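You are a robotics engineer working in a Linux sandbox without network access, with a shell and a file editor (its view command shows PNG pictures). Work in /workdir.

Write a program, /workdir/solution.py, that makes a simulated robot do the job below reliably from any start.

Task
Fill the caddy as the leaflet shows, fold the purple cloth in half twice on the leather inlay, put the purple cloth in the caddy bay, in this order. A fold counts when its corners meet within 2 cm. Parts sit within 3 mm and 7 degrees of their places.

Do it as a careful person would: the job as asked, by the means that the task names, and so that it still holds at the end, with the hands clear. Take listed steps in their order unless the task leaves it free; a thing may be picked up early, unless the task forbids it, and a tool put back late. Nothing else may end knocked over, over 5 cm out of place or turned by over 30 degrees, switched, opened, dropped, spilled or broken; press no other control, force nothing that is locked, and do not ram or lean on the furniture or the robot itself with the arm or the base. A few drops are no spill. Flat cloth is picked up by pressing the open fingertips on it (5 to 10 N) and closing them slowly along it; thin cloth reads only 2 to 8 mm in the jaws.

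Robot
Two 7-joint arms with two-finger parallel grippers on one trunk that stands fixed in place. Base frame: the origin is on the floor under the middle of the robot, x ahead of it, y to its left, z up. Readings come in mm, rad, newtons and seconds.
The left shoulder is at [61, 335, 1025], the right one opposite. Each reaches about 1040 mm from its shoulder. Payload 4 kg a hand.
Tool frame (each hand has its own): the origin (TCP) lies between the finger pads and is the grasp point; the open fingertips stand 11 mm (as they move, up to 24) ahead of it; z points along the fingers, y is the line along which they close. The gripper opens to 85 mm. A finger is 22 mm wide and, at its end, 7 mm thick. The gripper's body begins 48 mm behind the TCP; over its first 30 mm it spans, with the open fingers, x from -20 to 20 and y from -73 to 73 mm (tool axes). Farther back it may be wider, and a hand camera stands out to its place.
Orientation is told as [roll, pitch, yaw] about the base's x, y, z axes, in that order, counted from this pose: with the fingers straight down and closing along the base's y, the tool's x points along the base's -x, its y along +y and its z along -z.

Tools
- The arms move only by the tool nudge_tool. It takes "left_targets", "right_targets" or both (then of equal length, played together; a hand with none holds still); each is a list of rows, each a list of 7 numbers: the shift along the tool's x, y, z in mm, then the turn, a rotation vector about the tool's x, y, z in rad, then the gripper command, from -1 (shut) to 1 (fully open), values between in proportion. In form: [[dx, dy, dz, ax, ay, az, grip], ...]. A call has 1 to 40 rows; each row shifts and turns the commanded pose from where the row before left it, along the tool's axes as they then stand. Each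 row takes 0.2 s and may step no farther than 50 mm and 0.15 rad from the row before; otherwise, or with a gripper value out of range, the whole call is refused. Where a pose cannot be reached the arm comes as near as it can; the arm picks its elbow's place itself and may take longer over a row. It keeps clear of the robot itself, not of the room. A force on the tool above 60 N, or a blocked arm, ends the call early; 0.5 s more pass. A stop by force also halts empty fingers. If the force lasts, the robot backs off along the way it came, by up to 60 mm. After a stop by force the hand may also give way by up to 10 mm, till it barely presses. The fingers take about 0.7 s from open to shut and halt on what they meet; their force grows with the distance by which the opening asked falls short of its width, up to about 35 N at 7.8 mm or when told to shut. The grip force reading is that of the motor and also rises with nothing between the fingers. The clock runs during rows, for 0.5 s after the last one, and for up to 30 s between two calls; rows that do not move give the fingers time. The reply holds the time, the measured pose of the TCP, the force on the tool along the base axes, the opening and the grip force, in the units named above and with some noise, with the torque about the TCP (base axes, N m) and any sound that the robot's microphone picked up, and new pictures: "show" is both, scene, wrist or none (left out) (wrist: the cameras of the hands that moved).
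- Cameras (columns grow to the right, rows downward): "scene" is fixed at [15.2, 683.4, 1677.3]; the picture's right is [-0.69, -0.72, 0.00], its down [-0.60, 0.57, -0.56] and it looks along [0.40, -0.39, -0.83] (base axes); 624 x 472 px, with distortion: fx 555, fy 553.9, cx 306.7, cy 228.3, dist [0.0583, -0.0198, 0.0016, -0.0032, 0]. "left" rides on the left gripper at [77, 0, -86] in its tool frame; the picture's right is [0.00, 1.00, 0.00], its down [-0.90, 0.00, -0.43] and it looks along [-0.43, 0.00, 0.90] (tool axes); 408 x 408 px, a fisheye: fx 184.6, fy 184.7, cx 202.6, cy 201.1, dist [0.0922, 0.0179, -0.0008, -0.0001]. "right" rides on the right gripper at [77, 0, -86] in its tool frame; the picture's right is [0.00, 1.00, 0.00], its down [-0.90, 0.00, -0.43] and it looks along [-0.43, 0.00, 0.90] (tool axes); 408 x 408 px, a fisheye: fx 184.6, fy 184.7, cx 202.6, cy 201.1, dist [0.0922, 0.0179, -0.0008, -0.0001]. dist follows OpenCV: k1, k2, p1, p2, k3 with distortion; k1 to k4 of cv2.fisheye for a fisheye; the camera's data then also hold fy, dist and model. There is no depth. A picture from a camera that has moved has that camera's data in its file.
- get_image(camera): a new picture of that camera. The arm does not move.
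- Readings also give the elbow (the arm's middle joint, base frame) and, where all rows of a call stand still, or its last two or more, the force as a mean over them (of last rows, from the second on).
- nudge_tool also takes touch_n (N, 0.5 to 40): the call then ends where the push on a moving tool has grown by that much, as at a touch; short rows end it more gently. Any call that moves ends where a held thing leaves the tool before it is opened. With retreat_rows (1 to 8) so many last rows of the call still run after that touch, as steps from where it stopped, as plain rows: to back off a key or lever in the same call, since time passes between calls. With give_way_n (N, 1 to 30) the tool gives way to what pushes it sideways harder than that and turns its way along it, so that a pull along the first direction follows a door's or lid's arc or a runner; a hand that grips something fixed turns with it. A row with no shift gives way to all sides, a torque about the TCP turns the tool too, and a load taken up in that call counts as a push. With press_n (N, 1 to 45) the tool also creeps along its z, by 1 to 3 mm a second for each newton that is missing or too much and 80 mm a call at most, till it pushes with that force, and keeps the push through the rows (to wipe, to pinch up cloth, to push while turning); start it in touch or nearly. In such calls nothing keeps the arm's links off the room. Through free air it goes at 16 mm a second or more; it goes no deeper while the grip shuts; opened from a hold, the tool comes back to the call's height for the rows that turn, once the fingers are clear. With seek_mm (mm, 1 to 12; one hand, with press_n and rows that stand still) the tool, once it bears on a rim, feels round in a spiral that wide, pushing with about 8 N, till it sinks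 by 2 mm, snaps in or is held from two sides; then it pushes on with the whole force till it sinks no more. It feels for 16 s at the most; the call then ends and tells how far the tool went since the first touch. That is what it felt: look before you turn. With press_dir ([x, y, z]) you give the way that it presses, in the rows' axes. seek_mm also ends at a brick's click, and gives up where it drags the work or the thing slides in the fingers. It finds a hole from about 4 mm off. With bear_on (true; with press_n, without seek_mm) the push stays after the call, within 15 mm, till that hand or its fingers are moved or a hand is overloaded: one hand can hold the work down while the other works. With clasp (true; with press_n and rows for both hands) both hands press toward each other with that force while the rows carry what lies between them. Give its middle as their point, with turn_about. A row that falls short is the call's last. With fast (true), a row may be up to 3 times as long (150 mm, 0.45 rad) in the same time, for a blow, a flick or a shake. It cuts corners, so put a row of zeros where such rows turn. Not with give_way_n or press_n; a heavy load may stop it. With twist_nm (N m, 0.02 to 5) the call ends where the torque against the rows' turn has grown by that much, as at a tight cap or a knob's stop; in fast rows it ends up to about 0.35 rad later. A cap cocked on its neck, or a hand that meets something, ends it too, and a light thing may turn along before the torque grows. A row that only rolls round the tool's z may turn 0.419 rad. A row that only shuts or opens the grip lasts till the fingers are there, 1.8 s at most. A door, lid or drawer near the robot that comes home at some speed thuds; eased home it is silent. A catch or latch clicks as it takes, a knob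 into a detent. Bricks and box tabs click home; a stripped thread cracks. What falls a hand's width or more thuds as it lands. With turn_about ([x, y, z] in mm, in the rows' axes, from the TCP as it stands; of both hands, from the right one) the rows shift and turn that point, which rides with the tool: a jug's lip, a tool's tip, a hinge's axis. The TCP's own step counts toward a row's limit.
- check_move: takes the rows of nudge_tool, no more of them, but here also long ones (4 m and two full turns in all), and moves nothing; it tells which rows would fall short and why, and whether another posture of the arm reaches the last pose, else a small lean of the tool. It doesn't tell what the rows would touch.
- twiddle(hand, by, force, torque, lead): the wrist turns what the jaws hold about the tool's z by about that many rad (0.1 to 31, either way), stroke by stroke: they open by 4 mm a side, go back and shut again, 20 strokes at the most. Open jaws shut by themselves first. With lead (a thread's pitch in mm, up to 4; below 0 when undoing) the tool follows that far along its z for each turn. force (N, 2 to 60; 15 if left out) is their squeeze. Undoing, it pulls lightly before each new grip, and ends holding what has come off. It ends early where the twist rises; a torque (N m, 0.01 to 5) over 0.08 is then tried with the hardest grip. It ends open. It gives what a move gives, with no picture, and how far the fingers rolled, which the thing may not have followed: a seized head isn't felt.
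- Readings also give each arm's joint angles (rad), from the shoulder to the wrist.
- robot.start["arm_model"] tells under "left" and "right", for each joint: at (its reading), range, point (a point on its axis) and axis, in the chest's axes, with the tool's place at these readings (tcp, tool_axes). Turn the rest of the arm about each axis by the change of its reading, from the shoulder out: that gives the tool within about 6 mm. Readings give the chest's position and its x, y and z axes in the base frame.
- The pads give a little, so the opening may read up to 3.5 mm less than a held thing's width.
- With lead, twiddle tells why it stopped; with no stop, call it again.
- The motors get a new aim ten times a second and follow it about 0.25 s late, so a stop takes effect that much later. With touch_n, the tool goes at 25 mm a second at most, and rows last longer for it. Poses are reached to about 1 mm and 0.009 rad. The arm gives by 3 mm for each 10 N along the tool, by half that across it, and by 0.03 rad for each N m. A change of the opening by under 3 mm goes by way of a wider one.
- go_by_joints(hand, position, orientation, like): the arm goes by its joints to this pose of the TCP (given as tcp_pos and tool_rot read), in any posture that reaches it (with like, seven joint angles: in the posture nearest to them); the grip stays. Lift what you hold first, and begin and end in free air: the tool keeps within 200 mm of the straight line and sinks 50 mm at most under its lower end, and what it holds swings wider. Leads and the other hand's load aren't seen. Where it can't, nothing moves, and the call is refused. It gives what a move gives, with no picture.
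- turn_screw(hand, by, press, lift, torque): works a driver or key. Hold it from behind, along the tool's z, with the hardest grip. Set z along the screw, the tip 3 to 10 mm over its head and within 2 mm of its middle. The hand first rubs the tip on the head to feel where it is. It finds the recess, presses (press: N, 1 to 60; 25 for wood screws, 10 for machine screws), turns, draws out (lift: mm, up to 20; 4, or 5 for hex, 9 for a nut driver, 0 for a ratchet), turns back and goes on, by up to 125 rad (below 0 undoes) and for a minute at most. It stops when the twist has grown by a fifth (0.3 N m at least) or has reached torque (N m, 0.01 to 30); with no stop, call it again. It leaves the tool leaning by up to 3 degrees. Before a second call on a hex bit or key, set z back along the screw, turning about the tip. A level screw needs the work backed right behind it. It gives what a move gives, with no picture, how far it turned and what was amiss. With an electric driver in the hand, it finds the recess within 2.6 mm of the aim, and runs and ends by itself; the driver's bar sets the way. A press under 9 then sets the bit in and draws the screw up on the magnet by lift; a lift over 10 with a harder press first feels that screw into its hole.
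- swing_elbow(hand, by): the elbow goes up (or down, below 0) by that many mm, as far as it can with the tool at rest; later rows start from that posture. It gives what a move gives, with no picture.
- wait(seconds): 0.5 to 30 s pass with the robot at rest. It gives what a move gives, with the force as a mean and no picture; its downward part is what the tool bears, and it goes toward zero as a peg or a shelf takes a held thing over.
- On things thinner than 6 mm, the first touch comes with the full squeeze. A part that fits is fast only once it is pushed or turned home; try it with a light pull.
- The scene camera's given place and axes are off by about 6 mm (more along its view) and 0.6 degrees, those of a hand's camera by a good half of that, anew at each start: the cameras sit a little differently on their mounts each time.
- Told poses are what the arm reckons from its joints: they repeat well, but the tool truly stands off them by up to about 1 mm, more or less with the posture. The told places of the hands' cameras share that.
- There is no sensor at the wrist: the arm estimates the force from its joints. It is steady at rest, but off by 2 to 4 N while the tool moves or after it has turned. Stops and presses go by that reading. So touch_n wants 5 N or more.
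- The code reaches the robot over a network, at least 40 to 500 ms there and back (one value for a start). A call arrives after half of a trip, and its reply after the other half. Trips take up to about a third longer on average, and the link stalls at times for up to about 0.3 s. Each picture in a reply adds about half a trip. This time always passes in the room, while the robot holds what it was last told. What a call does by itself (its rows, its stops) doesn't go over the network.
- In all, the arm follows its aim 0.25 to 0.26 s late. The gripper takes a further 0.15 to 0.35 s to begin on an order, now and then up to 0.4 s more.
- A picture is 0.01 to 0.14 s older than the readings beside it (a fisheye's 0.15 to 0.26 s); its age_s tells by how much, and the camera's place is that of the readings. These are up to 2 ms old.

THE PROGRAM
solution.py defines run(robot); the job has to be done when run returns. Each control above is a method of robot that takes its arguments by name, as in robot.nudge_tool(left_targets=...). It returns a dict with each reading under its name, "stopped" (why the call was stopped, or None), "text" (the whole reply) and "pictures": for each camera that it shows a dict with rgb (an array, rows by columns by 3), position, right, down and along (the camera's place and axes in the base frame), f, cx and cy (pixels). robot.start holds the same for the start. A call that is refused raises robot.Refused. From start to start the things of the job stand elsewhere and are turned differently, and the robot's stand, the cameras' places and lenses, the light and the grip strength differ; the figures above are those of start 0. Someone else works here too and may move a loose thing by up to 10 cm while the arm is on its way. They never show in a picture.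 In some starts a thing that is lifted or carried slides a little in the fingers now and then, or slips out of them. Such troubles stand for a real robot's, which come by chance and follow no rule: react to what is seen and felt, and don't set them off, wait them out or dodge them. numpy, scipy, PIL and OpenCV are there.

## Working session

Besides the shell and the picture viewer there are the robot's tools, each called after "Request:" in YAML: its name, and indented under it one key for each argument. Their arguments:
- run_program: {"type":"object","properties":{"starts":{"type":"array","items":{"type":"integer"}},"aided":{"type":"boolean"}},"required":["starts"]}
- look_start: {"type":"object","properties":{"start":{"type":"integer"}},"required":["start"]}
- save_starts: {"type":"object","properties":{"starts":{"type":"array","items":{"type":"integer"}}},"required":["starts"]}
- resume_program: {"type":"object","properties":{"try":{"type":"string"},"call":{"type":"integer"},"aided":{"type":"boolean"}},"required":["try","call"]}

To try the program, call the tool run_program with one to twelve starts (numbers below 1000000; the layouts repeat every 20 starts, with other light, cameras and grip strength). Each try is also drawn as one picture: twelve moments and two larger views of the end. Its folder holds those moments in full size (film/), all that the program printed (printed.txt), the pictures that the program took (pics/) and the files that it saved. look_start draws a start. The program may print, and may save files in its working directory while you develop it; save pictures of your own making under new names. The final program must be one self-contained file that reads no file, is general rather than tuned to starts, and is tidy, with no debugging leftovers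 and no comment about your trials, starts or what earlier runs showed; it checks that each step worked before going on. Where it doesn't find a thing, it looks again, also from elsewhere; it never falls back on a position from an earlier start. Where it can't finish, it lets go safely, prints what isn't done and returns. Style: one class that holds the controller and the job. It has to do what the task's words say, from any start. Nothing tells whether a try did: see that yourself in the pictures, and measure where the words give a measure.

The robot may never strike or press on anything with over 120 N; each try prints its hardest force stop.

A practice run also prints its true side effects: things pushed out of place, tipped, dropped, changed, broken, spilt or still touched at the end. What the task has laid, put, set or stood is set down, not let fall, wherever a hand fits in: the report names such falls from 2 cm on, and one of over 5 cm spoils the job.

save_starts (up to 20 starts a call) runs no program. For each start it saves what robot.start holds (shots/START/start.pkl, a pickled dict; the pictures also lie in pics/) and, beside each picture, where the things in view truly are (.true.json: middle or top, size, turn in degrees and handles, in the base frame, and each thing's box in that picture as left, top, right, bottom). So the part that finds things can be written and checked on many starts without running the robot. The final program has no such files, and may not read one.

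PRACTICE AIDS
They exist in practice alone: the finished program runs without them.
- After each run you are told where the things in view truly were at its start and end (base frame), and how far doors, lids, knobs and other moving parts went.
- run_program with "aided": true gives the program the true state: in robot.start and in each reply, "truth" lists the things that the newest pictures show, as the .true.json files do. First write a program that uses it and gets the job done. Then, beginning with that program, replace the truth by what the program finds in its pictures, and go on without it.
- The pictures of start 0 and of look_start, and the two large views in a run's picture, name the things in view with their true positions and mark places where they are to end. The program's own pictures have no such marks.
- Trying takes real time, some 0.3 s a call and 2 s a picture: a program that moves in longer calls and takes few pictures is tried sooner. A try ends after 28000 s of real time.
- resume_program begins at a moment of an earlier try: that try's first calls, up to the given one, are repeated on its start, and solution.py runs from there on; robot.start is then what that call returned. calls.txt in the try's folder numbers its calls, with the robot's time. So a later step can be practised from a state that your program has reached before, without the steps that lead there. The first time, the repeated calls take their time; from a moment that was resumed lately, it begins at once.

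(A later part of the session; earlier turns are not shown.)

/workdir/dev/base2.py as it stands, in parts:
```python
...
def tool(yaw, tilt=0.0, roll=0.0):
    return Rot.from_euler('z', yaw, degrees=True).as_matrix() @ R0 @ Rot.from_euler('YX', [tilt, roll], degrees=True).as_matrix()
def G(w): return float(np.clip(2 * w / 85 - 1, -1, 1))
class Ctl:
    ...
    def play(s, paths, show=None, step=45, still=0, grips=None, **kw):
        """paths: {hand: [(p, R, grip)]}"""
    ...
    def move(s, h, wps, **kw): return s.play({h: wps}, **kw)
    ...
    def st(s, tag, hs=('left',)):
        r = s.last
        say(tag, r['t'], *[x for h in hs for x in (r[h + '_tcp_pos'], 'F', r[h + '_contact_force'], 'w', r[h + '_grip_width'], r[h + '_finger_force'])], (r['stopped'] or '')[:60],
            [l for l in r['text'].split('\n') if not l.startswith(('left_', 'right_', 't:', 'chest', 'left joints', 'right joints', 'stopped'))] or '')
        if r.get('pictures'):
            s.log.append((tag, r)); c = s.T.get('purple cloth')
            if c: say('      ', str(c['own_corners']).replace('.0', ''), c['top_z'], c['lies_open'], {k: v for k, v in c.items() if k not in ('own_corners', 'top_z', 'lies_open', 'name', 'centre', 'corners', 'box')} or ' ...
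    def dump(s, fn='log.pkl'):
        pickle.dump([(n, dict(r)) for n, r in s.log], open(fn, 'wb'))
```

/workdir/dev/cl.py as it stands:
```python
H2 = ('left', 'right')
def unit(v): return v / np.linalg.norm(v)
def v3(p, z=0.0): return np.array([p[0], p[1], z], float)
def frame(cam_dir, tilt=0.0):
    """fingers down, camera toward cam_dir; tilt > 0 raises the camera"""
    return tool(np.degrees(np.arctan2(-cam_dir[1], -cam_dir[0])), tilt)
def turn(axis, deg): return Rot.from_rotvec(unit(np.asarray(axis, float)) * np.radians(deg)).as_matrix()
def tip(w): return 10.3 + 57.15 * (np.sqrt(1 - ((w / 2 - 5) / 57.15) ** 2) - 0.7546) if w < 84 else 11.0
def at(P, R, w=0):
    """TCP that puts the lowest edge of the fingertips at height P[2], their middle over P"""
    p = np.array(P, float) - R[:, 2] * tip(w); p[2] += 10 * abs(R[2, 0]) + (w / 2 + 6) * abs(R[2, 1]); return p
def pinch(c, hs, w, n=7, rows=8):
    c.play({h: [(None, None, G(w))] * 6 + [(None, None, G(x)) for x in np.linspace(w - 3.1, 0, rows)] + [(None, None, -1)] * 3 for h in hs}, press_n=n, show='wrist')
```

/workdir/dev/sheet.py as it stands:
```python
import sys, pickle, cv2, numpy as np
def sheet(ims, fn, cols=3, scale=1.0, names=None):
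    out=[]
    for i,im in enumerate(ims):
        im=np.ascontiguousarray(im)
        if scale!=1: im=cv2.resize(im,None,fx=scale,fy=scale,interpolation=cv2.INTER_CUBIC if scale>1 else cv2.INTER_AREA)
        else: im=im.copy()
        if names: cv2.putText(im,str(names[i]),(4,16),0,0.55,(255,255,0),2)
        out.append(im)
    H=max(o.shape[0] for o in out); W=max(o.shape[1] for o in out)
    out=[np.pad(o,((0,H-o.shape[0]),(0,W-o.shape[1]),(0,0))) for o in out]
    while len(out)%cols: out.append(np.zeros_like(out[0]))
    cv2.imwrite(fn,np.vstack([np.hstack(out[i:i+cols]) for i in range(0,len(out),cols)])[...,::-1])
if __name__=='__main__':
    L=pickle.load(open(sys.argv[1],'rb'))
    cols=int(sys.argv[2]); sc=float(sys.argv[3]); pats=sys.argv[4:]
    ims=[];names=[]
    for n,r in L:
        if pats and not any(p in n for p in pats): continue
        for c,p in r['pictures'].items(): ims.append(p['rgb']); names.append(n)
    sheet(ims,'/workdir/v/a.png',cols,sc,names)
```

Request:
resume_program:
  try: "004_start0"
  call: 86
  aided: true

```text
start 0: the program ran to its end; ended at 204 s after 10 calls; force stops 0; side effects: none; picture: runs/006_start0/film.png
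truly, at the start (base frame, mm): silver dip jar middle [590.0, 197.0, 766.0], turned -43.0 degrees; polish bottle middle [341.0, 130.0, 780.0], turned 1.0 degrees; rinse bottle middle [510.0, 53.0, 781.0], turned 138.0 degrees; rouge stick middle [397.0, 204.0, 770.0], turned 56.0 degrees; swab tube middle [470.0, -26.0, 776.0], turned 62.0 degrees; wax stick middle [513.0, 116.0, 771.0], turned 102.0 degrees; dusting brush middle [567.0, 41.0, 780.0], turned 160.0 degrees; purple cloth middle [504.0, 230.0, 740.0], its own corners [[379.0, 363.0, 741.0], [370.0, 113.0, 741.0], [622.0, 102.0, 741.0], [630.0, 351.0, 742.0]], 100% lying open; leather inlay top [520.0, 280.0, 740.0], turned -90.0 degrees; caddy bay top [458.0, 570.0, 745.0], turned -90.0 degrees; caddy middle [515.0, 570.0, 754.0], turned -90.0 degrees; silver care set leaflet middle [830.0, 221.0, 873.0], turned -91.0 degrees
truly, at the end (base frame, mm): silver dip jar middle [640.0, 630.0, 770.0], turned -28.0 degrees; polish bottle middle [641.0, 567.0, 785.0], turned 20.0 degrees; rinse bottle middle [641.0, 509.0, 782.0], turned 158.0 degrees; rouge stick middle [581.0, 635.0, 774.0], turned 79.0 degrees; swab tube middle [581.0, 588.0, 777.0], turned 82.0 degrees; wax stick middle [582.0, 543.0, 775.0], turned 124.0 degrees; dusting brush middle [580.0, 501.0, 781.0], turned 179.0 degrees; purple cloth middle [514.0, 234.0, 741.0], its own corners [[396.0, 374.0, 741.0], [374.0, 125.0, 741.0], [622.0, 103.0, 741.0], [641.0, 341.0, 741.0]], 100% lying open; leather inlay top [520.0, 280.0, 740.0], turned -90.0 degrees; caddy bay top [458.0, 570.0, 745.0], turned -90.0 degrees; grey goods tray middle [515.0, 6.0, 745.0], turned -90.0 degrees; caddy middle [515.0, 570.0, 754.0], turned -90.0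 degrees; silver care set leaflet middle [830.0, 221.0, 873.0], turned -91.0 degrees
```

```bash
cd /workdir; cat > dev/show.py <<'EOF'
import sys, glob, pickle; sys.path.insert(0,'/workdir/dev')
from sheet import *
d=sorted(glob.glob('/workdir/runs/*'))[-1]
L=pickle.load(open(d+'/log.pkl','rb')); cols=int(sys.argv[1]); sc=float(sys.argv[2]); ims=[]; names=[]
for p in sys.argv[3:]:
    n,_,cam=p.partition(':')
    for k,r in L:
        if k==n:
            for c,pic in r['pictures'].items():
                if (cam and c[0] in cam) or (not cam and c!='scene'):
                    im=pic['rgb']
                    im=im[20:300,44:364] if c!='scene' else cv2.resize(im,(370,280),interpolation=cv2.INTER_AREA)[:,25:345]
                    ims.append((255*(im/255.)**0.8).astype(np.uint8)); names.append(k+' '+c[0])
sheet(ims,'/workdir/v/a.png',cols,sc,names)
EOF
cut -c1-230 $(ls -d runs/* | tail -1)/notes.txt; python3 dev/show.py 5 1.1 over:l pinch arc90:l arc140:l arc178 open:l back:l end:l
```

```text
over 173.9 [613.4, 341.2, 767.7] F [-1.2, 0.3, -0.1] w 24.4 0.0 [604.5, 107.7, 769.7] F [-3.1, -1.5, 3.0] w 24.4 0.0  
       [[379, 362, 741], [370, 113, 741], [622, 102, 741], [630, 351, 742]] 742.0 1.0 
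pinch 184.2 [614.4, 341.8, 764.8] F [-3.1, 1.9, 7.6] w 0.0 28.1 [605.0, 109.4, 766.7] F [-4.3, -1.5, 6.9] w 0.8 0.5  
       [[396, 374, 741], [375, 125, 741], [619, 103, 741], [623, 346, 740]] 744.0 1.0 
arc12 185.7 [615.4, 340.2, 783.3] F [-2.7, 1.3, -0.1] w 0.0 28.5 [609.1, 106.4, 787.8] F [-3.0, -1.3, 2.1] w 0.8 0.0  
       [[396, 374, 741], [374, 125, 741], [622, 103, 741], [641, 341, 741]] 747.0 1.0 
arc90 189.3 [499.0, 346.8, 865.9] F [-1.5, 1.6, -0.4] w 0.0 28.4 [491.7, 112.1, 863.9] F [-3.7, -3.1, 4.0] w 0.8 0.1  
       [[396, 374, 741], [374, 125, 741], [622, 103, 741], [641, 341, 741]] 747.0 1.0 
arc140 192.8 [419.3, 351.0, 841.0] F [-1.2, 1.6, -0.6] w 0.0 27.8 [406.2, 116.3, 837.0] F [-2.5, -1.9, 3.8] w 0.8 0.1  ['left hand out of reach, approached as far as the arm can: row 6 (row 6: joint 4 at its end (1 is at the shoul
       [[396, 374, 741], [374, 125, 741], [622, 103, 741], [641, 341, 741]] 747.0 1.0 
arc178 195.3 [418.8, 350.7, 840.1] F [-1.4, 3.5, 0.1] w 0.0 28.1 [395.4, 116.0, 825.2] F [-3.1, -3.5, 4.3] w 0.8 0.0  ['left hand out of reach, approached as far as the arm can: row 1 (row 1: joint 4 at its end (1 is at the should
       [[396, 374, 741], [374, 125, 741], [622, 103, 741], [641, 341, 741]] 747.0 1.0 
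open 197.2 [418.5, 350.6, 845.4] F [-0.7, 2.8, -0.1] w 16.1 0.0 [394.5, 116.7, 830.3] F [-3.4, -3.1, 3.4] w 15.6 0.0  
       [[396, 374, 741], [374, 125, 741], [622, 103, 741], [641, 341, 741]] 747.0 1.0 
back 199.0 [400.3, 351.4, 881.4] F [-3.4, 2.9, -0.6] w 16.1 0.1 [374.6, 107.1, 863.3] F [-3.4, -1.9, 2.5] w 15.6 0.0  
       [[396, 374, 741], [374, 125, 741], [622, 103, 741], [641, 341, 741]] 747.0 1.0 
end 203.6 [419.6, 239.6, 929.4] F [-0.5, 1.7, -0.5] w 85.2 0.0 [380.7, -150.1, 949.4] F [-2.3, -1.0, 1.7] w 15.6 0.1  
       [[396, 374, 741], [374, 125, 741], [622, 103, 741], [641, 341, 741]] 747.0 1.0 
```

View /workdir/v/a.png

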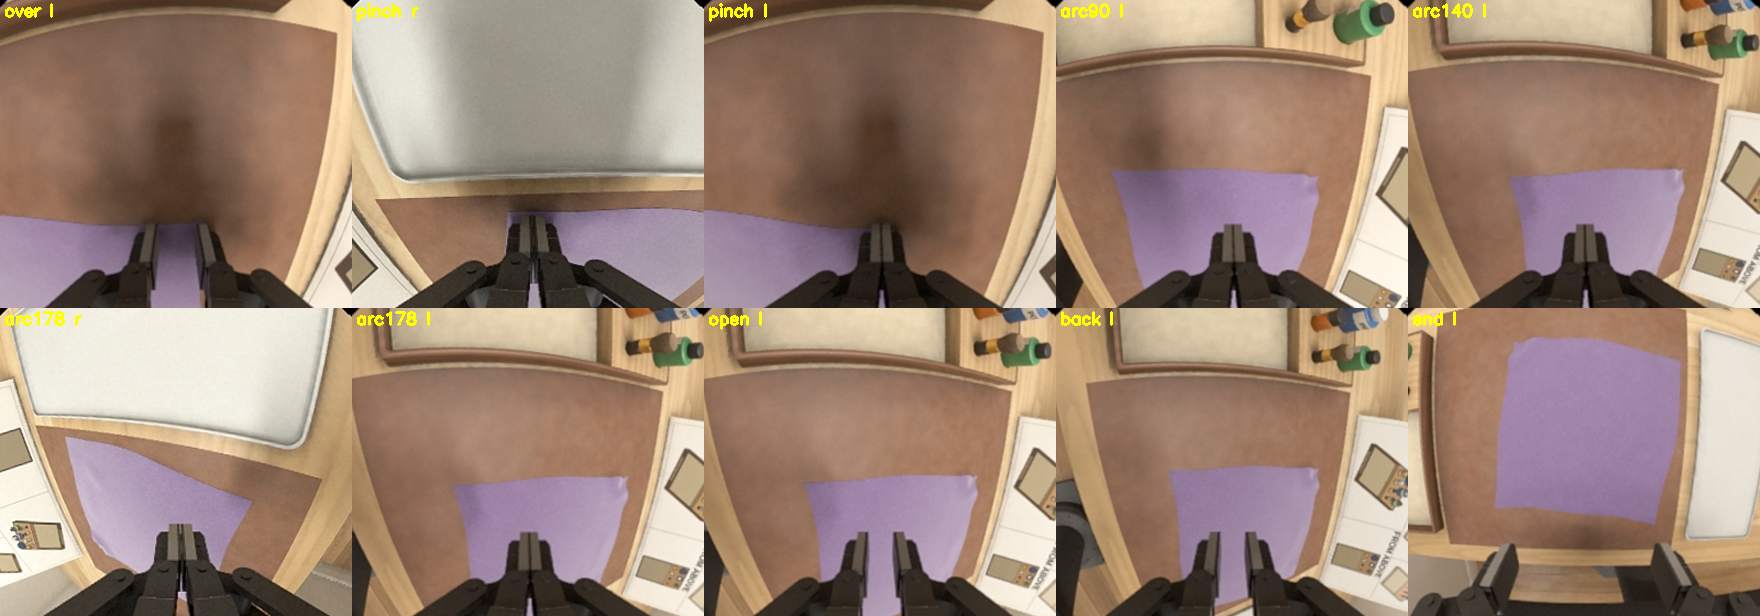

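```bash
cd /workdir; cat > dev/e6.py <<'EOF'
def run(robot):
    c = Ctl(robot)
    C = np.array([[379, 362], [370, 113], [622, 102], [630, 351]], float)
    u = unit(C[0] + C[1] - C[2] - C[3]); e = unit(C[3] - C[2]); out = {'left': e, 'right': -e}; m = C.mean(0)
    W = 44; IN_E = 25
    R = {'left': frame(e, 0), 'right': frame(-e, 0)}
    P = {h: m + out[h] * (125 - IN_E) for h in H2}
    c.play({'left': [([550, 400, 900], R['left'])], 'right': [([500, -100, 950], R['right'])]})
    c.play({h: [(at(v3(P[h], 800), R[h], W), R[h], G(W)), (at(v3(P[h], 744), R[h], W), R[h])] for h in H2}, show='wrist'); c.st('over', H2)
    pinch(c, H2, W, rows=12); c.st('pinch', H2)
    def go(tag, pts, step=15):
        c.play({h: [(at(v3(P[h] - u * s, 741 + z), R[h]), R[h]) for s, z in pts] for h in H2}, step=step, show='both'); c.st(tag, H2)
    go('l1', [(0, 50)]); go('l2', [(0, 100), (-40, 125)]); go('l3', [(-70, 115), (-70, 112)])
    go('d1', [(-50, 95), (-15, 60)]); go('d2', [(15, 28), (40, 6)])
    c.play({h: [(None, None, G(30))] for h in H2}, still=3, show='wrist'); c.st('open', H2)
    c.play({h: [(c.cmd[h][0] + [0, 0, 50], None)] for h in H2}, step=15, show='wrist'); c.st('back', H2)
    c.play({'left': [([500, 330, 900], None), ([440, 240, 900], tool(-179, 10), 1)], 'right': [([480, 50, 900], None), ([380, -150, 950], tool(90))]}, show='both'); c.st('end', H2)
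    c.dump()
EOF
cat dev/base2.py dev/cl.py dev/e6.py > solution.py
```

```text
(no output)
```

Request:
resume_program:
  try: "004_start0"
  call: 86
  aided: true

```text
start 0: the program ran to its end; ended at 209 s after 11 calls; force stops 0; side effects: none; picture: runs/007_start0/film.png
truly, at the start (base frame, mm): silver dip jar middle [590.0, 197.0, 766.0], turned -43.0 degrees; polish bottle middle [341.0, 130.0, 780.0], turned 1.0 degrees; rinse bottle middle [510.0, 53.0, 781.0], turned 138.0 degrees; rouge stick middle [397.0, 204.0, 770.0], turned 56.0 degrees; swab tube middle [470.0, -26.0, 776.0], turned 62.0 degrees; wax stick middle [513.0, 116.0, 771.0], turned 102.0 degrees; dusting brush middle [567.0, 41.0, 780.0], turned 160.0 degrees; purple cloth middle [504.0, 230.0, 740.0], its own corners [[379.0, 363.0, 741.0], [370.0, 113.0, 741.0], [622.0, 102.0, 741.0], [630.0, 351.0, 742.0]], 100% lying open; leather inlay top [520.0, 280.0, 740.0], turned -90.0 degrees; caddy bay top [458.0, 570.0, 745.0], turned -90.0 degrees; caddy middle [515.0, 570.0, 754.0], turned -90.0 degrees; silver care set leaflet middle [830.0, 221.0, 873.0], turned -91.0 degrees
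truly, at the end (base frame, mm): silver dip jar middle [640.0, 630.0, 770.0], turned -28.0 degrees; polish bottle middle [641.0, 567.0, 785.0], turned 20.0 degrees; rinse bottle middle [641.0, 509.0, 782.0], turned 158.0 degrees; rouge stick middle [581.0, 635.0, 774.0], turned 79.0 degrees; swab tube middle [581.0, 588.0, 777.0], turned 82.0 degrees; wax stick middle [582.0, 543.0, 775.0], turned 124.0 degrees; dusting brush middle [580.0, 501.0, 781.0], turned 179.0 degrees; purple cloth middle [500.0, 229.0, 743.0], its own corners [[427.0, 355.0, 741.0], [428.0, 108.0, 741.0], [454.0, 109.0, 741.0], [467.0, 357.0, 741.0]], 54% lying open; leather inlay top [520.0, 280.0, 740.0], turned -90.0 degrees; caddy bay top [458.0, 570.0, 745.0], turned -90.0 degrees; grey goods tray middle [515.0, 6.0, 745.0], turned -90.0 degrees; caddy middle [515.0, 570.0, 754.0], turned -90.0 degrees; silver care set leaflet middle [830.0, 221.0, 873.0], turned -91.0 degrees
```

```bash
cd /workdir; cut -c1-150 $(ls -d runs/* | tail -1)/notes.txt; python3 dev/show.py 5 1.1 pinch:l l1:s l2:sl l3:s d1:s d2:s d2:l back:l end:l
```

```text
over 172.2 [504.2, 332.4, 765.4] F [-1.1, 0.6, 1.3] w 44.4 0.0 [496.8, 131.8, 766.2] F [-2.5, -2.6, 3.3] w 44.4 0.0  
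       [[379, 362, 741], [370, 113, 741], [622, 102, 741], [630, 351, 742]] 742.0 1.0 
pinch 188.5 [505.0, 332.1, 765.0] F [-2.0, 1.9, 7.4] w 1.9 34.7 [496.7, 132.1, 765.3] F [-3.3, -1.9, 7.3] w 1.9 35.0  
       [[397, 363, 741], [388, 113, 741], [604, 103, 741], [611, 352, 742]] 756.0 0.89 
l1 190.3 [502.9, 331.9, 811.9] F [-2.8, -1.1, 0.2] w 1.9 34.7 [497.1, 131.2, 812.2] F [-2.3, -2.1, 2.5] w 1.6 35.2  
       [[415, 360, 741], [410, 111, 741], [583, 105, 741], [585, 354, 742]] 803.0 0.72 
l2 193.2 [463.2, 333.4, 886.4] F [-2.2, 1.0, 0.0] w 1.9 34.8 [457.1, 133.0, 886.8] F [-1.6, -2.0, 2.0] w 1.6 35.1  
       [[454, 360, 752], [442, 111, 753], [465, 110, 753], [472, 356, 757]] 878.0 0.11 
l3 195.3 [433.9, 335.2, 874.0] F [-1.5, 2.4, 0.3] w 1.9 34.5 [427.5, 134.4, 873.9] F [-1.4, -2.9, 5.1] w 1.6 35.4  
       [[428, 361, 741], [420, 113, 741], [433, 113, 741], [445, 356, 744]] 865.0 0.13 
d1 197.7 [487.9, 332.5, 821.3] F [-1.8, 0.3, 0.2] w 1.9 34.9 [481.7, 131.9, 820.8] F [-2.6, -3.0, 2.9] w 1.6 34.5  
       [[431, 362, 741], [415, 115, 741], [445, 111, 741], [450, 356, 741]] 811.0 0.33 
d2 200.1 [542.3, 330.1, 767.2] F [-2.3, 0.2, 0.2] w 1.9 35.0 [537.0, 130.1, 771.7] F [-3.7, -2.3, 4.1] w 1.6 34.7  
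       [[433, 359, 741], [428, 109, 741], [454, 109, 741], [466, 357, 741]] 765.0 0.49 
open 202.6 [542.2, 329.9, 766.3] F [-2.5, 1.2, 0.2] w 30.0 0.1 [537.2, 130.1, 772.1] F [-3.3, -2.6, 3.4] w 30.0 0.1  
       [[427, 355, 741], [428, 108, 741], [454, 109, 741], [467, 357, 741]] 766.0 0.52 
back 204.4 [542.3, 330.6, 817.3] F [-2.6, 1.2, 0.8] w 30.0 0.0 [537.5, 129.5, 821.6] F [-1.9, -2.7, 2.9] w 29.5 0.0  
       [[427, 355, 741], [428, 108, 741], [454, 109, 741], [467, 357, 741]] 767.0 0.54 
end 208.4 [440.5, 239.8, 899.8] F [-2.0, 1.9, 0.0] w 85.2 0.1 [380.0, -150.2, 950.5] F [-1.3, -1.5, 1.3] w 29.5 0.1  
       [[427, 355, 741], [428, 108, 741], [454, 109, 741], [467, 357, 741]] 767.0 0.54 
```

View /workdir/v/a.png

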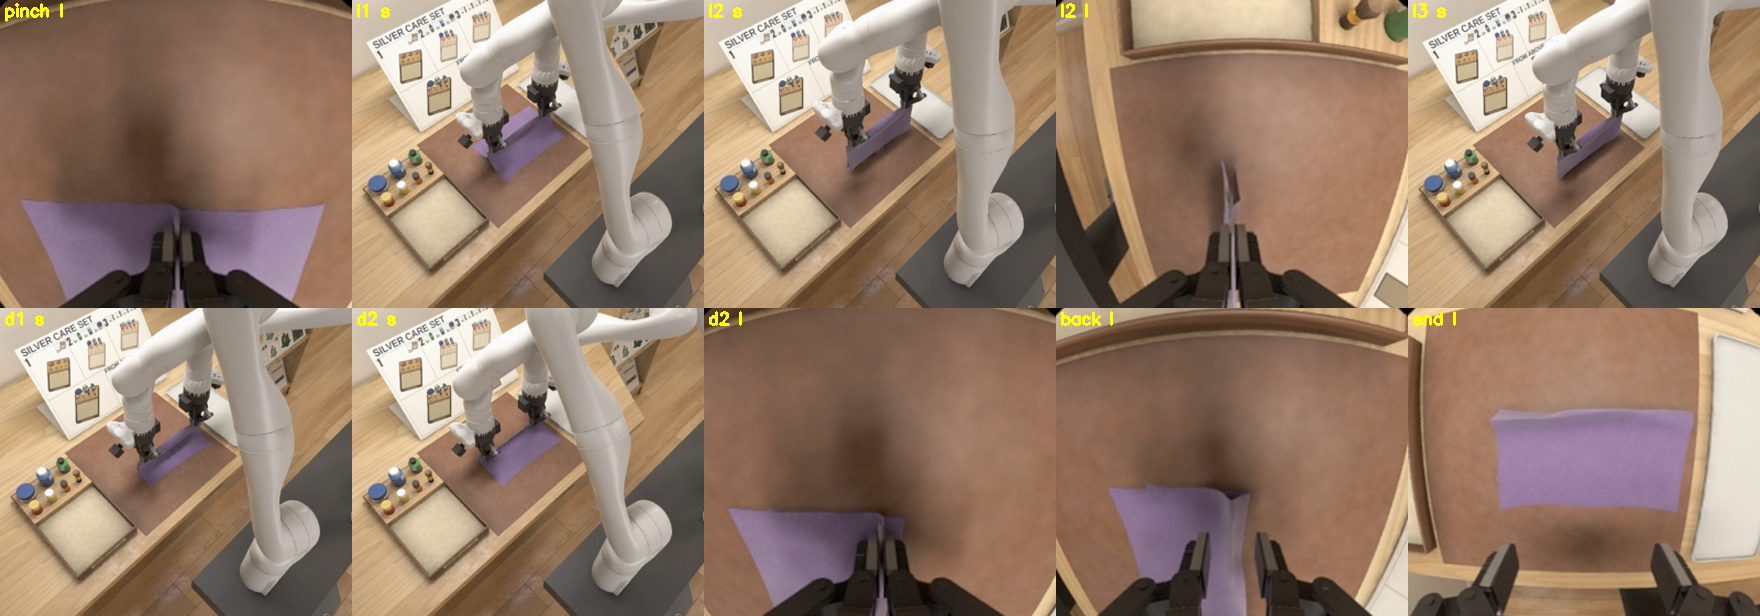

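```bash
cd /workdir; cat > dev/e7.py <<'EOF'
def run(robot):
    c = Ctl(robot)
    C = np.array([[379, 362], [370, 113], [622, 102], [630, 351]], float)
    u = unit(C[0] + C[1] - C[2] - C[3]); e = unit(C[3] - C[2]); out = {'left': e, 'right': -e}; m = C.mean(0)
    W = 44; IN_E = 25
    R = {'left': frame(e, 0), 'right': frame(-e, 0)}
    P = {h: m + out[h] * (125 - IN_E) for h in H2}
    c.play({'left': [([550, 400, 900], R['left'])], 'right': [([500, -100, 950], R['right'])]})
    c.play({h: [(at(v3(P[h], 800), R[h], W), R[h], G(W)), (at(v3(P[h], 743), R[h], W), R[h])] for h in H2}); c.st('over', H2)
    pinch(c, H2, W, rows=12); c.st('pinch', H2)
    def go(tag, pts, step=15):
        c.play({h: [(at(v3(P[h] - u * s, 741 + z), R[h]), R[h]) for s, z in pts] for h in H2}, step=step, show='both'); c.st(tag, H2)
    go('l2', [(0, 100), (-40, 125), (-110, 122), (-110, 122), (-100, 115)])
    go('d1', [(-50, 92), (-10, 65)]); go('d2', [(25, 32), (50, 12), (60, 5)])
    c.play({h: [(None, None, G(12))] for h in H2}, still=3, show='wrist'); c.st('open', H2)
    go('sweep', [(75, 8), (95, 12)], 5)
    c.play({h: [(c.cmd[h][0] + [0, 0, 50], None)] for h in H2}, step=15, show='wrist'); c.st('back', H2)
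    c.play({'left': [([500, 330, 900], None), ([440, 240, 900], tool(-179, 10), 1)], 'right': [([480, 50, 900], None), ([380, -150, 950], tool(90))]}, show='both'); c.st('end', H2)
    C = np.array(c.T['purple cloth']['own_corners'])[:, :2]
    h = 'left'; e = unit(C[0] + C[3] - C[1] - C[2]); u = np.array([e[1], -e[0]]); m = C.mean(0) + u * 60
    R = frame(u, 0)
    c.move(h, [(at(v3(m, 800), R, W), R, G(W)), (at(v3(m, 745), R, W), R)], show='wrist'); c.st('over2')
    pinch(c, [h], W, rows=12); c.st('pinch2')
    def go(tag, pts, step=15):
        c.move(h, [(at(v3(m + e * s, 741 + z), R), R) for s, z in pts], step=step, show='both'); c.st(tag)
    go('m1', [(0, 50)])
    go('m2', [(0, 100), (-40, 125), (-70, 122), (-70, 122), (-60, 115)])
    go('e1', [(-10, 92), (30, 65)]); go('e2', [(65, 32), (90, 12), (100, 6)])
    c.move(h, [(None, None, G(14))], still=3, show='wrist'); c.st('open2')
    go('sweep2', [(115, 10), (135, 14)], 5)
    c.move(h, [(c.cmd[h][0] + [0, 0, 50], None), ([470, 280, 870], tool(-179, 10), 1)], show='both'); c.st('end2')
    c.dump()
EOF
cat dev/base2.py dev/cl.py dev/e7.py > solution.py
```

```text
(no output)
```

Request:
resume_program:
  try: "004_start0"
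  call: 86
  aided: true

```text
start 0: the program ran to its end; ended at 231 s after 19 calls; force stops 0; side effects: none; picture: runs/008_start0/film.png
truly, at the start (base frame, mm): silver dip jar middle [590.0, 197.0, 766.0], turned -43.0 degrees; polish bottle middle [341.0, 130.0, 780.0], turned 1.0 degrees; rinse bottle middle [510.0, 53.0, 781.0], turned 138.0 degrees; rouge stick middle [397.0, 204.0, 770.0], turned 56.0 degrees; swab tube middle [470.0, -26.0, 776.0], turned 62.0 degrees; wax stick middle [513.0, 116.0, 771.0], turned 102.0 degrees; dusting brush middle [567.0, 41.0, 780.0], turned 160.0 degrees; purple cloth middle [504.0, 230.0, 740.0], its own corners [[379.0, 363.0, 741.0], [370.0, 113.0, 741.0], [622.0, 102.0, 741.0], [630.0, 351.0, 742.0]], 100% lying open; leather inlay top [520.0, 280.0, 740.0], turned -90.0 degrees; caddy bay top [458.0, 570.0, 745.0], turned -90.0 degrees; caddy middle [515.0, 570.0, 754.0], turned -90.0 degrees; silver care set leaflet middle [830.0, 221.0, 873.0], turned -91.0 degrees
truly, at the end (base frame, mm): silver dip jar middle [640.0, 630.0, 770.0], turned -28.0 degrees; polish bottle middle [641.0, 567.0, 785.0], turned 20.0 degrees; rinse bottle middle [641.0, 509.0, 782.0], turned 158.0 degrees; rouge stick middle [581.0, 635.0, 774.0], turned 79.0 degrees; swab tube middle [581.0, 588.0, 777.0], turned 82.0 degrees; wax stick middle [582.0, 543.0, 775.0], turned 124.0 degrees; dusting brush middle [580.0, 501.0, 781.0], turned 179.0 degrees; purple cloth middle [540.0, 270.0, 751.0], its own corners [[496.0, 221.0, 741.0], [481.0, 185.0, 741.0], [600.0, 194.0, 741.0], [528.0, 264.0, 740.0]], 35% lying open; leather inlay top [520.0, 280.0, 740.0], turned -90.0 degrees; caddy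 bay top [458.0, 570.0, 745.0], turned -90.0 degrees; grey goods tray middle [515.0, 6.0, 745.0], turned -90.0 degrees; caddy middle [515.0, 570.0, 754.0], turned -90.0 degrees; silver care set leaflet middle [830.0, 221.0, 873.0], turned -91.0 degrees
```

```bash
cd /workdir; cut -c1-120 $(ls -d runs/* | tail -1)/notes.txt; python3 dev/show.py 5 1.1 d2:l back:l end:l pinch2:l m1:l m2:sl e2:l sweep2:l end2:l
```

```text
over 172.2 [504.8, 332.2, 764.8] F [-0.8, 0.2, 1.3] w 44.4 0.0 [496.6, 132.3, 765.3] F [-2.0, -2.1, 2.4] w 44.4 0.0  
pinch 178.8 [505.0, 332.1, 765.3] F [-1.2, 1.0, 7.6] w 1.9 34.8 [497.4, 132.7, 766.0] F [-3.2, -1.1, 6.5] w 2.4 23.4  
       [[396, 363, 741], [389, 113, 741], [600, 101, 742], [611, 349, 742]] 758.0 0.89 
l2 183.4 [403.0, 337.1, 876.5] F [-3.1, 0.2, 0.2] w 1.9 35.2 [396.7, 135.6, 876.7] F [-3.3, -1.6, 3.5] w 1.9 21.9  
       [[390, 363, 743], [406, 114, 749], [470, 120, 795], [414, 353, 746]] 868.0 0.23 
d1 186.3 [492.5, 333.2, 825.7] F [-2.7, 0.8, -0.2] w 1.9 34.4 [486.9, 131.8, 826.5] F [-3.0, -1.4, 2.5] w 1.9 22.6  
       [[409, 360, 741], [406, 110, 741], [523, 119, 741], [421, 336, 741]] 818.0 0.4 
d2 189.1 [563.9, 328.7, 770.7] F [-1.5, 1.0, 0.8] w 1.9 35.0 [557.0, 128.9, 770.6] F [-5.0, -2.5, 9.3] w 1.9 22.2  
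       [[454, 357, 741], [450, 108, 741], [543, 122, 740], [461, 338, 741]] 762.0 0.47 
open 192.4 [563.6, 328.3, 770.9] F [-1.5, 1.2, 0.1] w 12.0 0.2 [557.4, 129.1, 771.3] F [-3.3, -2.4, 2.8] w 12.0 0.0  
       [[454, 355, 741], [447, 108, 741], [547, 123, 741], [461, 336, 741]] 762.0 0.49 
sweep 195.3 [598.8, 327.8, 777.9] F [-1.7, 2.4, 0.6] w 12.0 0.1 [591.3, 127.4, 773.5] F [-3.0, -3.0, 4.0] w 12.0 0.4  
       [[453, 336, 741], [482, 91, 741], [577, 118, 741], [462, 318, 741]] 762.0 0.52 
back 197.3 [598.4, 327.6, 827.6] F [-1.5, 1.4, -0.6] w 12.0 0.1 [591.5, 127.6, 823.4] F [-2.2, -1.4, 2.6] w 12.0 0.0  
       [[453, 336, 741], [483, 91, 741], [578, 115, 741], [462, 318, 741]] 763.0 0.52 
end 201.5 [439.1, 240.7, 900.3] F [-1.4, 2.1, 0.8] w 85.2 0.1 [380.1, -150.8, 946.3] F [-2.1, -1.7, 2.3] w 12.0 0.1  
       [[453, 336, 741], [483, 91, 741], [578, 115, 741], [462, 318, 741]] 763.0 0.52 
over2 204.0 [550.7, 233.9, 767.1] F [-1.5, 1.2, 0.6] w 43.9 0.1  
       [[453, 336, 741], [485, 92, 741], [578, 115, 741], [462, 318, 741]] 762.0 0.51 
pinch2 212.5 [551.8, 233.5, 765.4] F [-0.4, 1.5, 7.1] w 1.6 35.0  
       [[466, 321, 742], [482, 107, 741], [575, 116, 741], [467, 317, 741]] 772.0 0.42 
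m1 214.2 [549.6, 234.5, 811.9] F [-0.6, 1.7, -0.2] w 1.6 34.5  
       [[459, 294, 742], [487, 114, 741], [584, 120, 741], [469, 317, 741]] 801.0 0.41 
m2 217.9 [568.7, 177.5, 877.0] F [-0.8, 1.4, 0.1] w 1.6 34.2  
       [[511, 180, 746], [499, 143, 741], [597, 157, 741], [537, 218, 741]] 866.0 0.18 
e1 220.6 [540.2, 262.2, 826.1] F [-1.2, 0.4, -0.4] w 1.6 34.5  
       [[503, 182, 741], [492, 142, 741], [598, 159, 741], [531, 231, 740]] 815.0 0.28 
e2 223.2 [520.6, 328.8, 770.6] F [-0.3, 1.8, 0.8] w 1.6 35.4  
       [[496, 222, 741], [482, 189, 741], [600, 195, 741], [528, 264, 741]] 786.0 0.31 
open2 225.5 [520.8, 328.6, 771.0] F [-0.3, 2.0, -0.9] w 13.7 0.1  
       [[495, 221, 741], [481, 184, 741], [600, 194, 741], [528, 264, 741]] 783.0 0.33 
sweep2 228.2 [509.1, 362.3, 778.2] F [-2.4, 0.8, 0.7] w 13.7 0.1  
       [[496, 221, 741], [481, 185, 741], [600, 194, 741], [528, 264, 740]] 782.0 0.35 
end2 230.8 [470.5, 280.5, 870.2] F [-1.6, 3.5, 0.0] w 85.2 0.2  
       [[496, 221, 741], [481, 185, 741], [600, 194, 741], [528, 264, 740]] 782.0 0.35 
```

View /workdir/v/a.png

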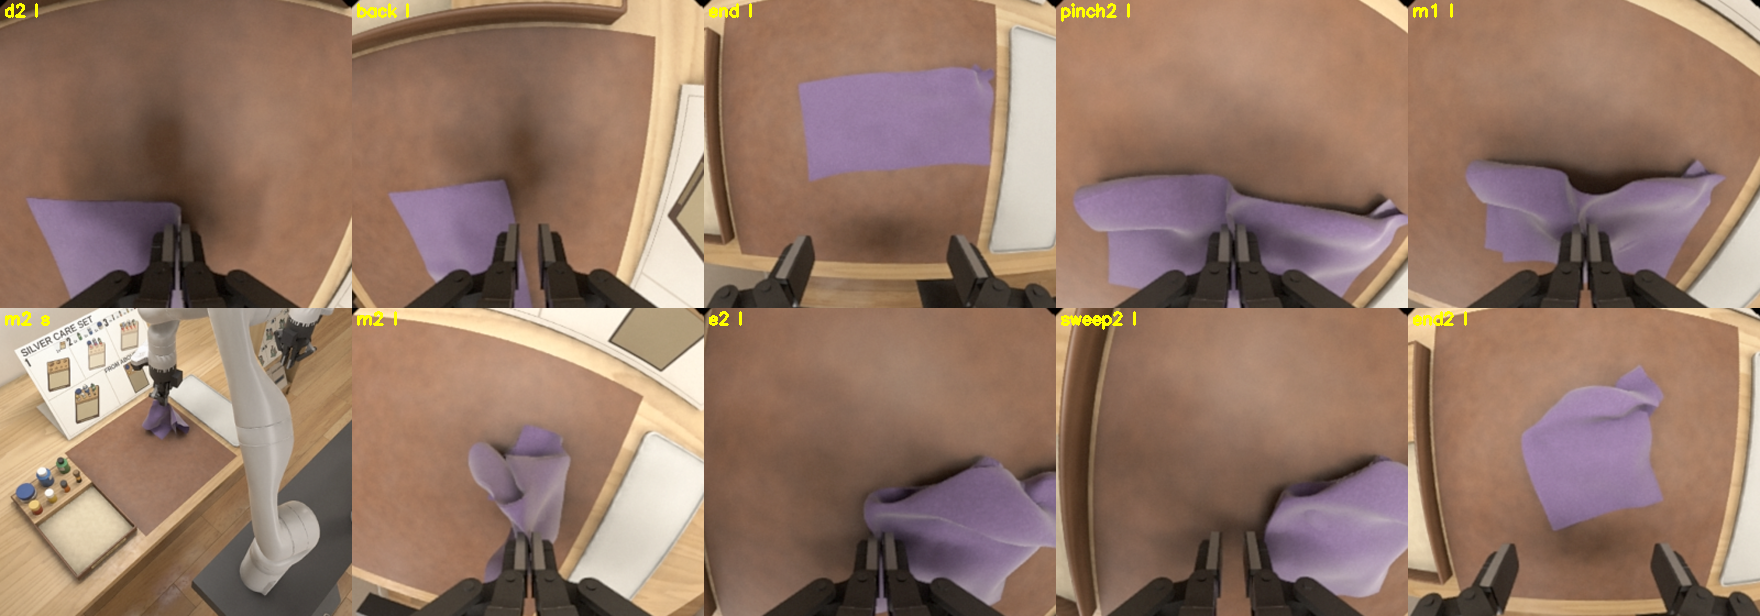

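```bash
cd /workdir; python3 - <<'EOF'
import sys,pickle; sys.path.insert(0,'dev')
from sheet import *
L=dict(pickle.load(open('runs/008_start0/log.pkl','rb'))); K=dict(pickle.load(open('runs/007_start0/log.pkl','rb')))
ims=[(255*(r['pictures']['right']['rgb'][130:290,110:300]/255.)**0.7).astype(np.uint8) for r in (K['pinch'],L['pinch'],L['l2'],L['d1'],L['d2'],L['back'])]
sheet(ims,'v/a.png',3,2.5,['good','pinch','l2','d1','d2','back'])
print(L['pinch']['text'][-400:])
EOF
```

```text
]
right_grip_width: 2.4
right_finger_force: 23.4
right_joint angles: [0.967, 1.065, 0.365, 1.058, -0.363, 1.075, -2.208]
right_elbow: [275.0, -29.1, 1227.0]
left joints allow a turn about the tool's z of: [5.585, -2.443]
right joints allow a turn about the tool's z of: [1.047, -5.934]
chest position: [-0.3, -0.1, 1024.9]
chest axes: [[1.0, 0.0, 0.0002], [0.0, 1.0, 0.0001], [-0.0002, -0.0001, 1.0]]
```

View /workdir/v/a.png

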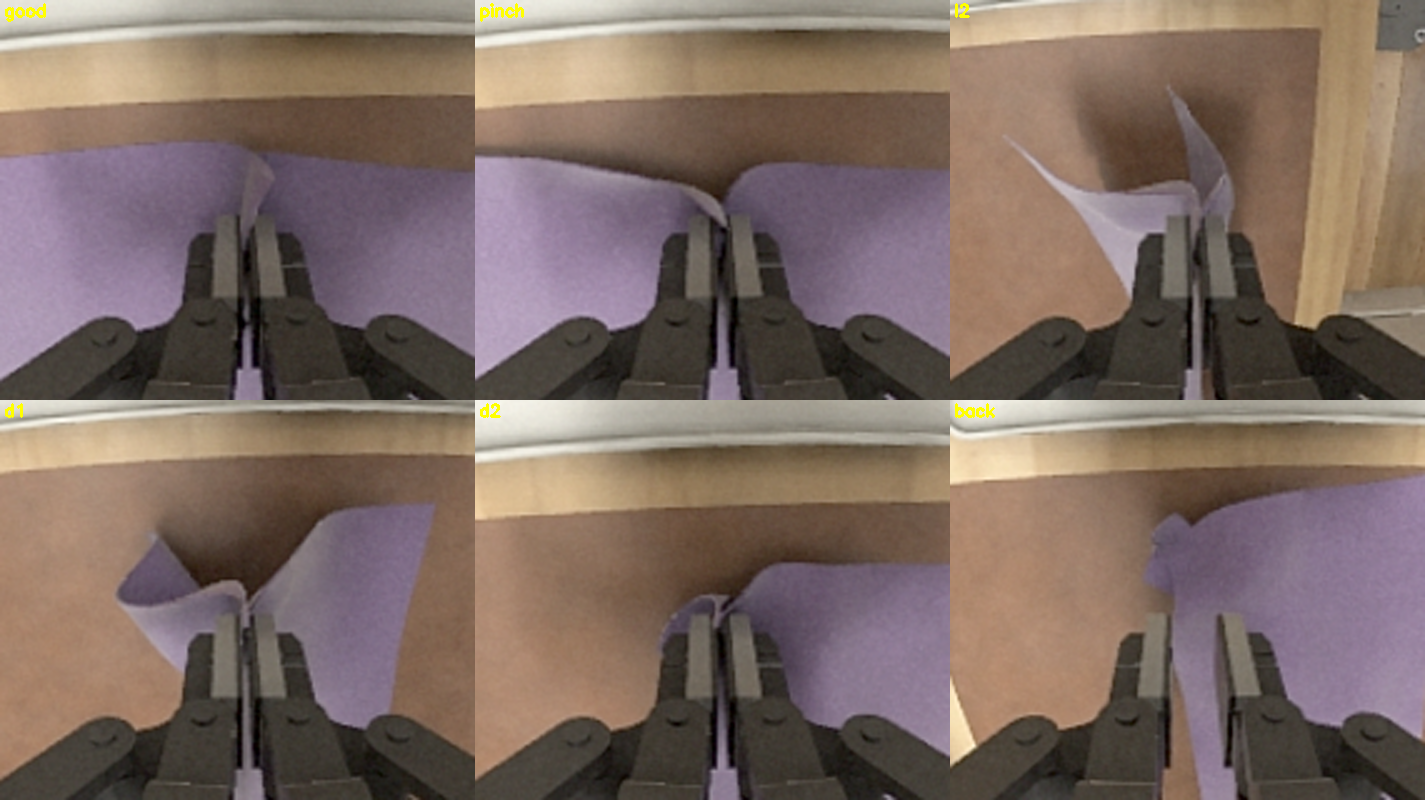

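```bash
cd /workdir; cat > dev/e8.py <<'EOF'
def run(robot):
    c = Ctl(robot)
    C = np.array([[379, 362], [370, 113], [622, 102], [630, 351]], float)
    u = unit(C[0] + C[1] - C[2] - C[3]); e = unit(C[3] - C[2]); out = {'left': e, 'right': -e}; m = C.mean(0)
    W = 44; IN_E = 10
    R = {'left': frame(e, 0), 'right': frame(-e, 0)}
    P = {h: m + out[h] * (125 - IN_E) for h in H2}
    c.play({'left': [([550, 400, 900], R['left'])], 'right': [([500, -100, 950], R['right'])]})
    c.play({h: [(at(v3(P[h], 800), R[h], W), R[h], G(W)), (at(v3(P[h], 743), R[h], W), R[h])] for h in H2}, still=3); c.st('over', H2)
    pinch(c, H2, W, n=9, rows=12); c.st('pinch', H2)
    def go(tag, pts, step=15):
        c.play({h: [(at(v3(P[h] - u * s + e * (30 if s else 0), 741 + z), R[h]), R[h]) for s, z in pts] for h in H2}, step=step, show='wrist'); c.st(tag, H2)
    go('l2', [(0, 100), (-40, 125), (-110, 122), (-110, 122), (-100, 115)])
    go('d1', [(-50, 92), (-10, 65)]); go('d2', [(25, 32), (50, 12), (60, 5)])
    c.play({h: [(None, None, G(30))] for h in H2}, still=3, show='wrist'); c.st('open', H2)
    go('sweep', [(65, 10), (100, 12)], 8)
    c.play({h: [(c.cmd[h][0] + [0, 0, 50], None)] for h in H2}, step=15, show='wrist'); c.st('back', H2)
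    c.play({'left': [([500, 330, 900], None), ([440, 260, 900], tool(-179, 10), 1)], 'right': [([480, 50, 900], None), ([380, -150, 950], tool(90))]}, show='both'); c.st('end', H2)
    c.dump()
EOF
cat dev/base2.py dev/cl.py dev/e8.py > solution.py
```

```text
(no output)
```

Request:
resume_program:
  try: "004_start0"
  call: 86
  aided: true

```text
start 0: the program ran to its end; ended at 200 s after 10 calls; force stops 0; side effects: none; picture: runs/009_start0/film.png
truly, at the start (base frame, mm): silver dip jar middle [590.0, 197.0, 766.0], turned -43.0 degrees; polish bottle middle [341.0, 130.0, 780.0], turned 1.0 degrees; rinse bottle middle [510.0, 53.0, 781.0], turned 138.0 degrees; rouge stick middle [397.0, 204.0, 770.0], turned 56.0 degrees; swab tube middle [470.0, -26.0, 776.0], turned 62.0 degrees; wax stick middle [513.0, 116.0, 771.0], turned 102.0 degrees; dusting brush middle [567.0, 41.0, 780.0], turned 160.0 degrees; purple cloth middle [504.0, 230.0, 740.0], its own corners [[379.0, 363.0, 741.0], [370.0, 113.0, 741.0], [622.0, 102.0, 741.0], [630.0, 351.0, 742.0]], 100% lying open; leather inlay top [520.0, 280.0, 740.0], turned -90.0 degrees; caddy bay top [458.0, 570.0, 745.0], turned -90.0 degrees; caddy middle [515.0, 570.0, 754.0], turned -90.0 degrees; silver care set leaflet middle [830.0, 221.0, 873.0], turned -91.0 degrees
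truly, at the end (base frame, mm): silver dip jar middle [640.0, 630.0, 770.0], turned -28.0 degrees; polish bottle middle [641.0, 567.0, 785.0], turned 20.0 degrees; rinse bottle middle [641.0, 509.0, 782.0], turned 158.0 degrees; rouge stick middle [581.0, 635.0, 774.0], turned 79.0 degrees; swab tube middle [581.0, 588.0, 777.0], turned 82.0 degrees; wax stick middle [582.0, 543.0, 775.0], turned 124.0 degrees; dusting brush middle [580.0, 501.0, 781.0], turned 179.0 degrees; purple cloth middle [514.0, 259.0, 741.0], its own corners [[456.0, 390.0, 742.0], [447.0, 140.0, 742.0], [453.0, 138.0, 741.0], [463.0, 386.0, 741.0]], 54% lying open; leather inlay top [520.0, 280.0, 740.0], turned -90.0 degrees; caddy bay top [458.0, 570.0, 745.0], turned -90.0 degrees; grey goods tray middle [515.0, 6.0, 745.0], turned -90.0 degrees; caddy middle [515.0, 570.0, 754.0], turned -90.0 degrees; silver care set leaflet middle [830.0, 221.0, 873.0], turned -91.0 degrees
```

```bash
cd /workdir; d=$(ls -d runs/* | tail -1); cut -c1-150 $d/notes.txt; tail -1 $d/calls.txt; python3 dev/show.py 5 1.0 pinch:r l2:r d2:r back:r end:l
```

```text
over 172.8 [504.5, 347.3, 764.8] F [-1.4, 0.2, 1.3] w 44.4 0.0 [496.1, 116.0, 764.7] F [-1.9, -2.6, 3.0] w 44.4 0.0  
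pinch 178.1 [505.7, 347.2, 765.0] F [-2.3, 1.8, 9.0] w 1.9 23.4 [497.0, 117.6, 765.4] F [-2.7, -3.4, 8.8] w 1.9 24.0  
       [[398, 363, 741], [390, 113, 741], [604, 103, 741], [610, 352, 742]] 756.0 0.88 
l2 182.8 [403.8, 380.5, 874.9] F [-1.6, 0.8, -0.4] w 1.9 23.5 [396.7, 149.9, 874.2] F [-4.1, -2.5, 3.1] w 1.9 23.9  
       [[401, 392, 741], [398, 143, 741], [406, 142, 741], [407, 389, 745]] 864.0 0.11 
d1 185.5 [495.4, 377.7, 830.6] F [-2.9, 0.8, 0.7] w 1.9 22.7 [487.5, 147.3, 830.6] F [-2.7, -1.8, 2.3] w 1.9 24.1  
       [[425, 391, 742], [417, 142, 741], [426, 139, 741], [435, 388, 741]] 821.0 0.34 
d2 188.2 [565.7, 374.6, 771.6] F [-2.2, 0.9, 0.8] w 1.9 23.4 [557.2, 144.4, 770.8] F [-3.4, -2.8, 3.4] w 1.9 23.7  
       [[456, 390, 742], [447, 140, 742], [454, 138, 741], [463, 386, 741]] 761.0 0.5 
open 190.7 [565.2, 375.0, 770.9] F [-2.0, 1.0, 0.5] w 30.0 0.0 [556.8, 144.5, 771.2] F [-3.3, -3.2, 2.3] w 30.0 0.1  
       [[456, 390, 742], [447, 140, 742], [453, 138, 741], [463, 386, 741]] 754.0 0.54 
sweep 193.0 [605.4, 373.5, 778.4] F [-2.5, 1.0, 0.2] w 30.0 0.0 [597.0, 142.4, 778.1] F [-3.3, -3.7, 3.3] w 30.0 0.0  
       [[456, 390, 742], [447, 140, 742], [453, 138, 741], [463, 386, 741]] 754.0 0.54 
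back 194.8 [605.5, 372.9, 828.8] F [-1.6, 2.9, 0.9] w 30.0 0.1 [596.9, 142.4, 827.7] F [-1.8, -2.5, 2.8] w 30.0 0.0  
       [[456, 390, 742], [447, 140, 742], [453, 138, 741], [463, 386, 741]] 754.0 0.54 
end 199.2 [440.8, 260.5, 900.5] F [-1.4, 2.7, 0.1] w 84.8 0.1 [379.4, -149.8, 951.5] F [-2.9, -1.5, 2.8] w 30.0 0.0  
       [[456, 390, 742], [447, 140, 742], [453, 138, 741], [463, 386, 741]] 754.0 0.54 
96 199.2 s nudge_tool
```

View /workdir/v/a.png

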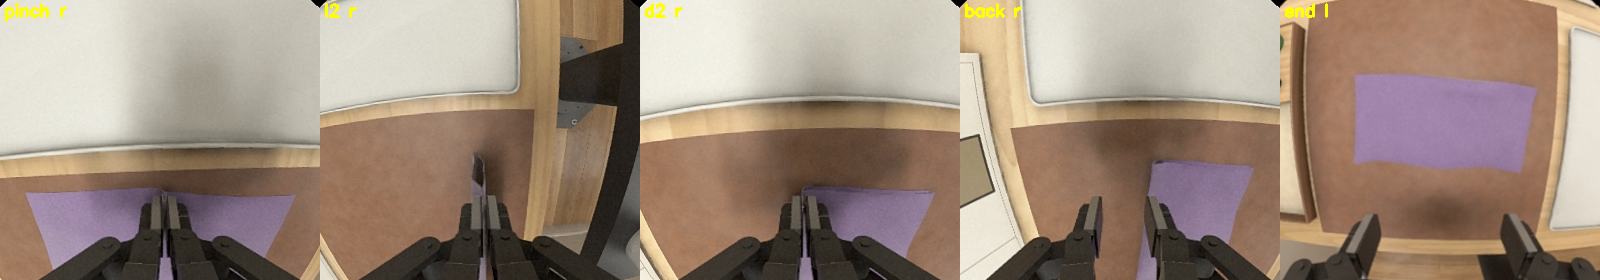

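```bash
cd /workdir; cat > dev/e9.py <<'EOF'
def run(robot):
    c = Ctl(robot); h = 'left'
    def trial(tag, s, inset, W, n, rows=12, along=True, tilt=0):
        C = np.array(c.T['purple cloth']['own_corners'])[:, :2]
        e = unit(C[0] + C[3] - C[1] - C[2]); u = np.array([e[1], -e[0]]); m = (C[2] + C[3]) / 2 + u * inset + e * s
        R = frame(-u if along else e, tilt)
        c.move(h, [(at(v3(m, 800), R, W), R, G(W)), (at(v3(m, 745), R, W), R)], still=2)
        pinch(c, [h], W, n=n, rows=rows); c.st(tag + 'p')
        p = c.cmd[h][0]
        c.move(h, [(p + [0, 0, 20], None)], step=10, show='wrist'); c.st(tag + 'l')
        c.move(h, [(p + [0, 0, 2], None)], step=10)
        c.move(h, [(None, None, G(x)) for x in np.linspace(5, W, 10)], press_n=5)
        c.move(h, [(p + [0, 0, 40], None)], show='wrist'); c.st(tag + 'o')
    trial('a', 0, 8, 44, 9)
    trial('b', 0, 8, 60, 18, 20)
    trial('c', 0, 0, 44, 9)
    trial('d', 0, 8, 44, 30, 20)
    trial('e', 0, 10, 50, 9, along=False)
    c.dump()
EOF
cat dev/base2.py dev/cl.py dev/e9.py > solution.py
```

```text
(no output)
```

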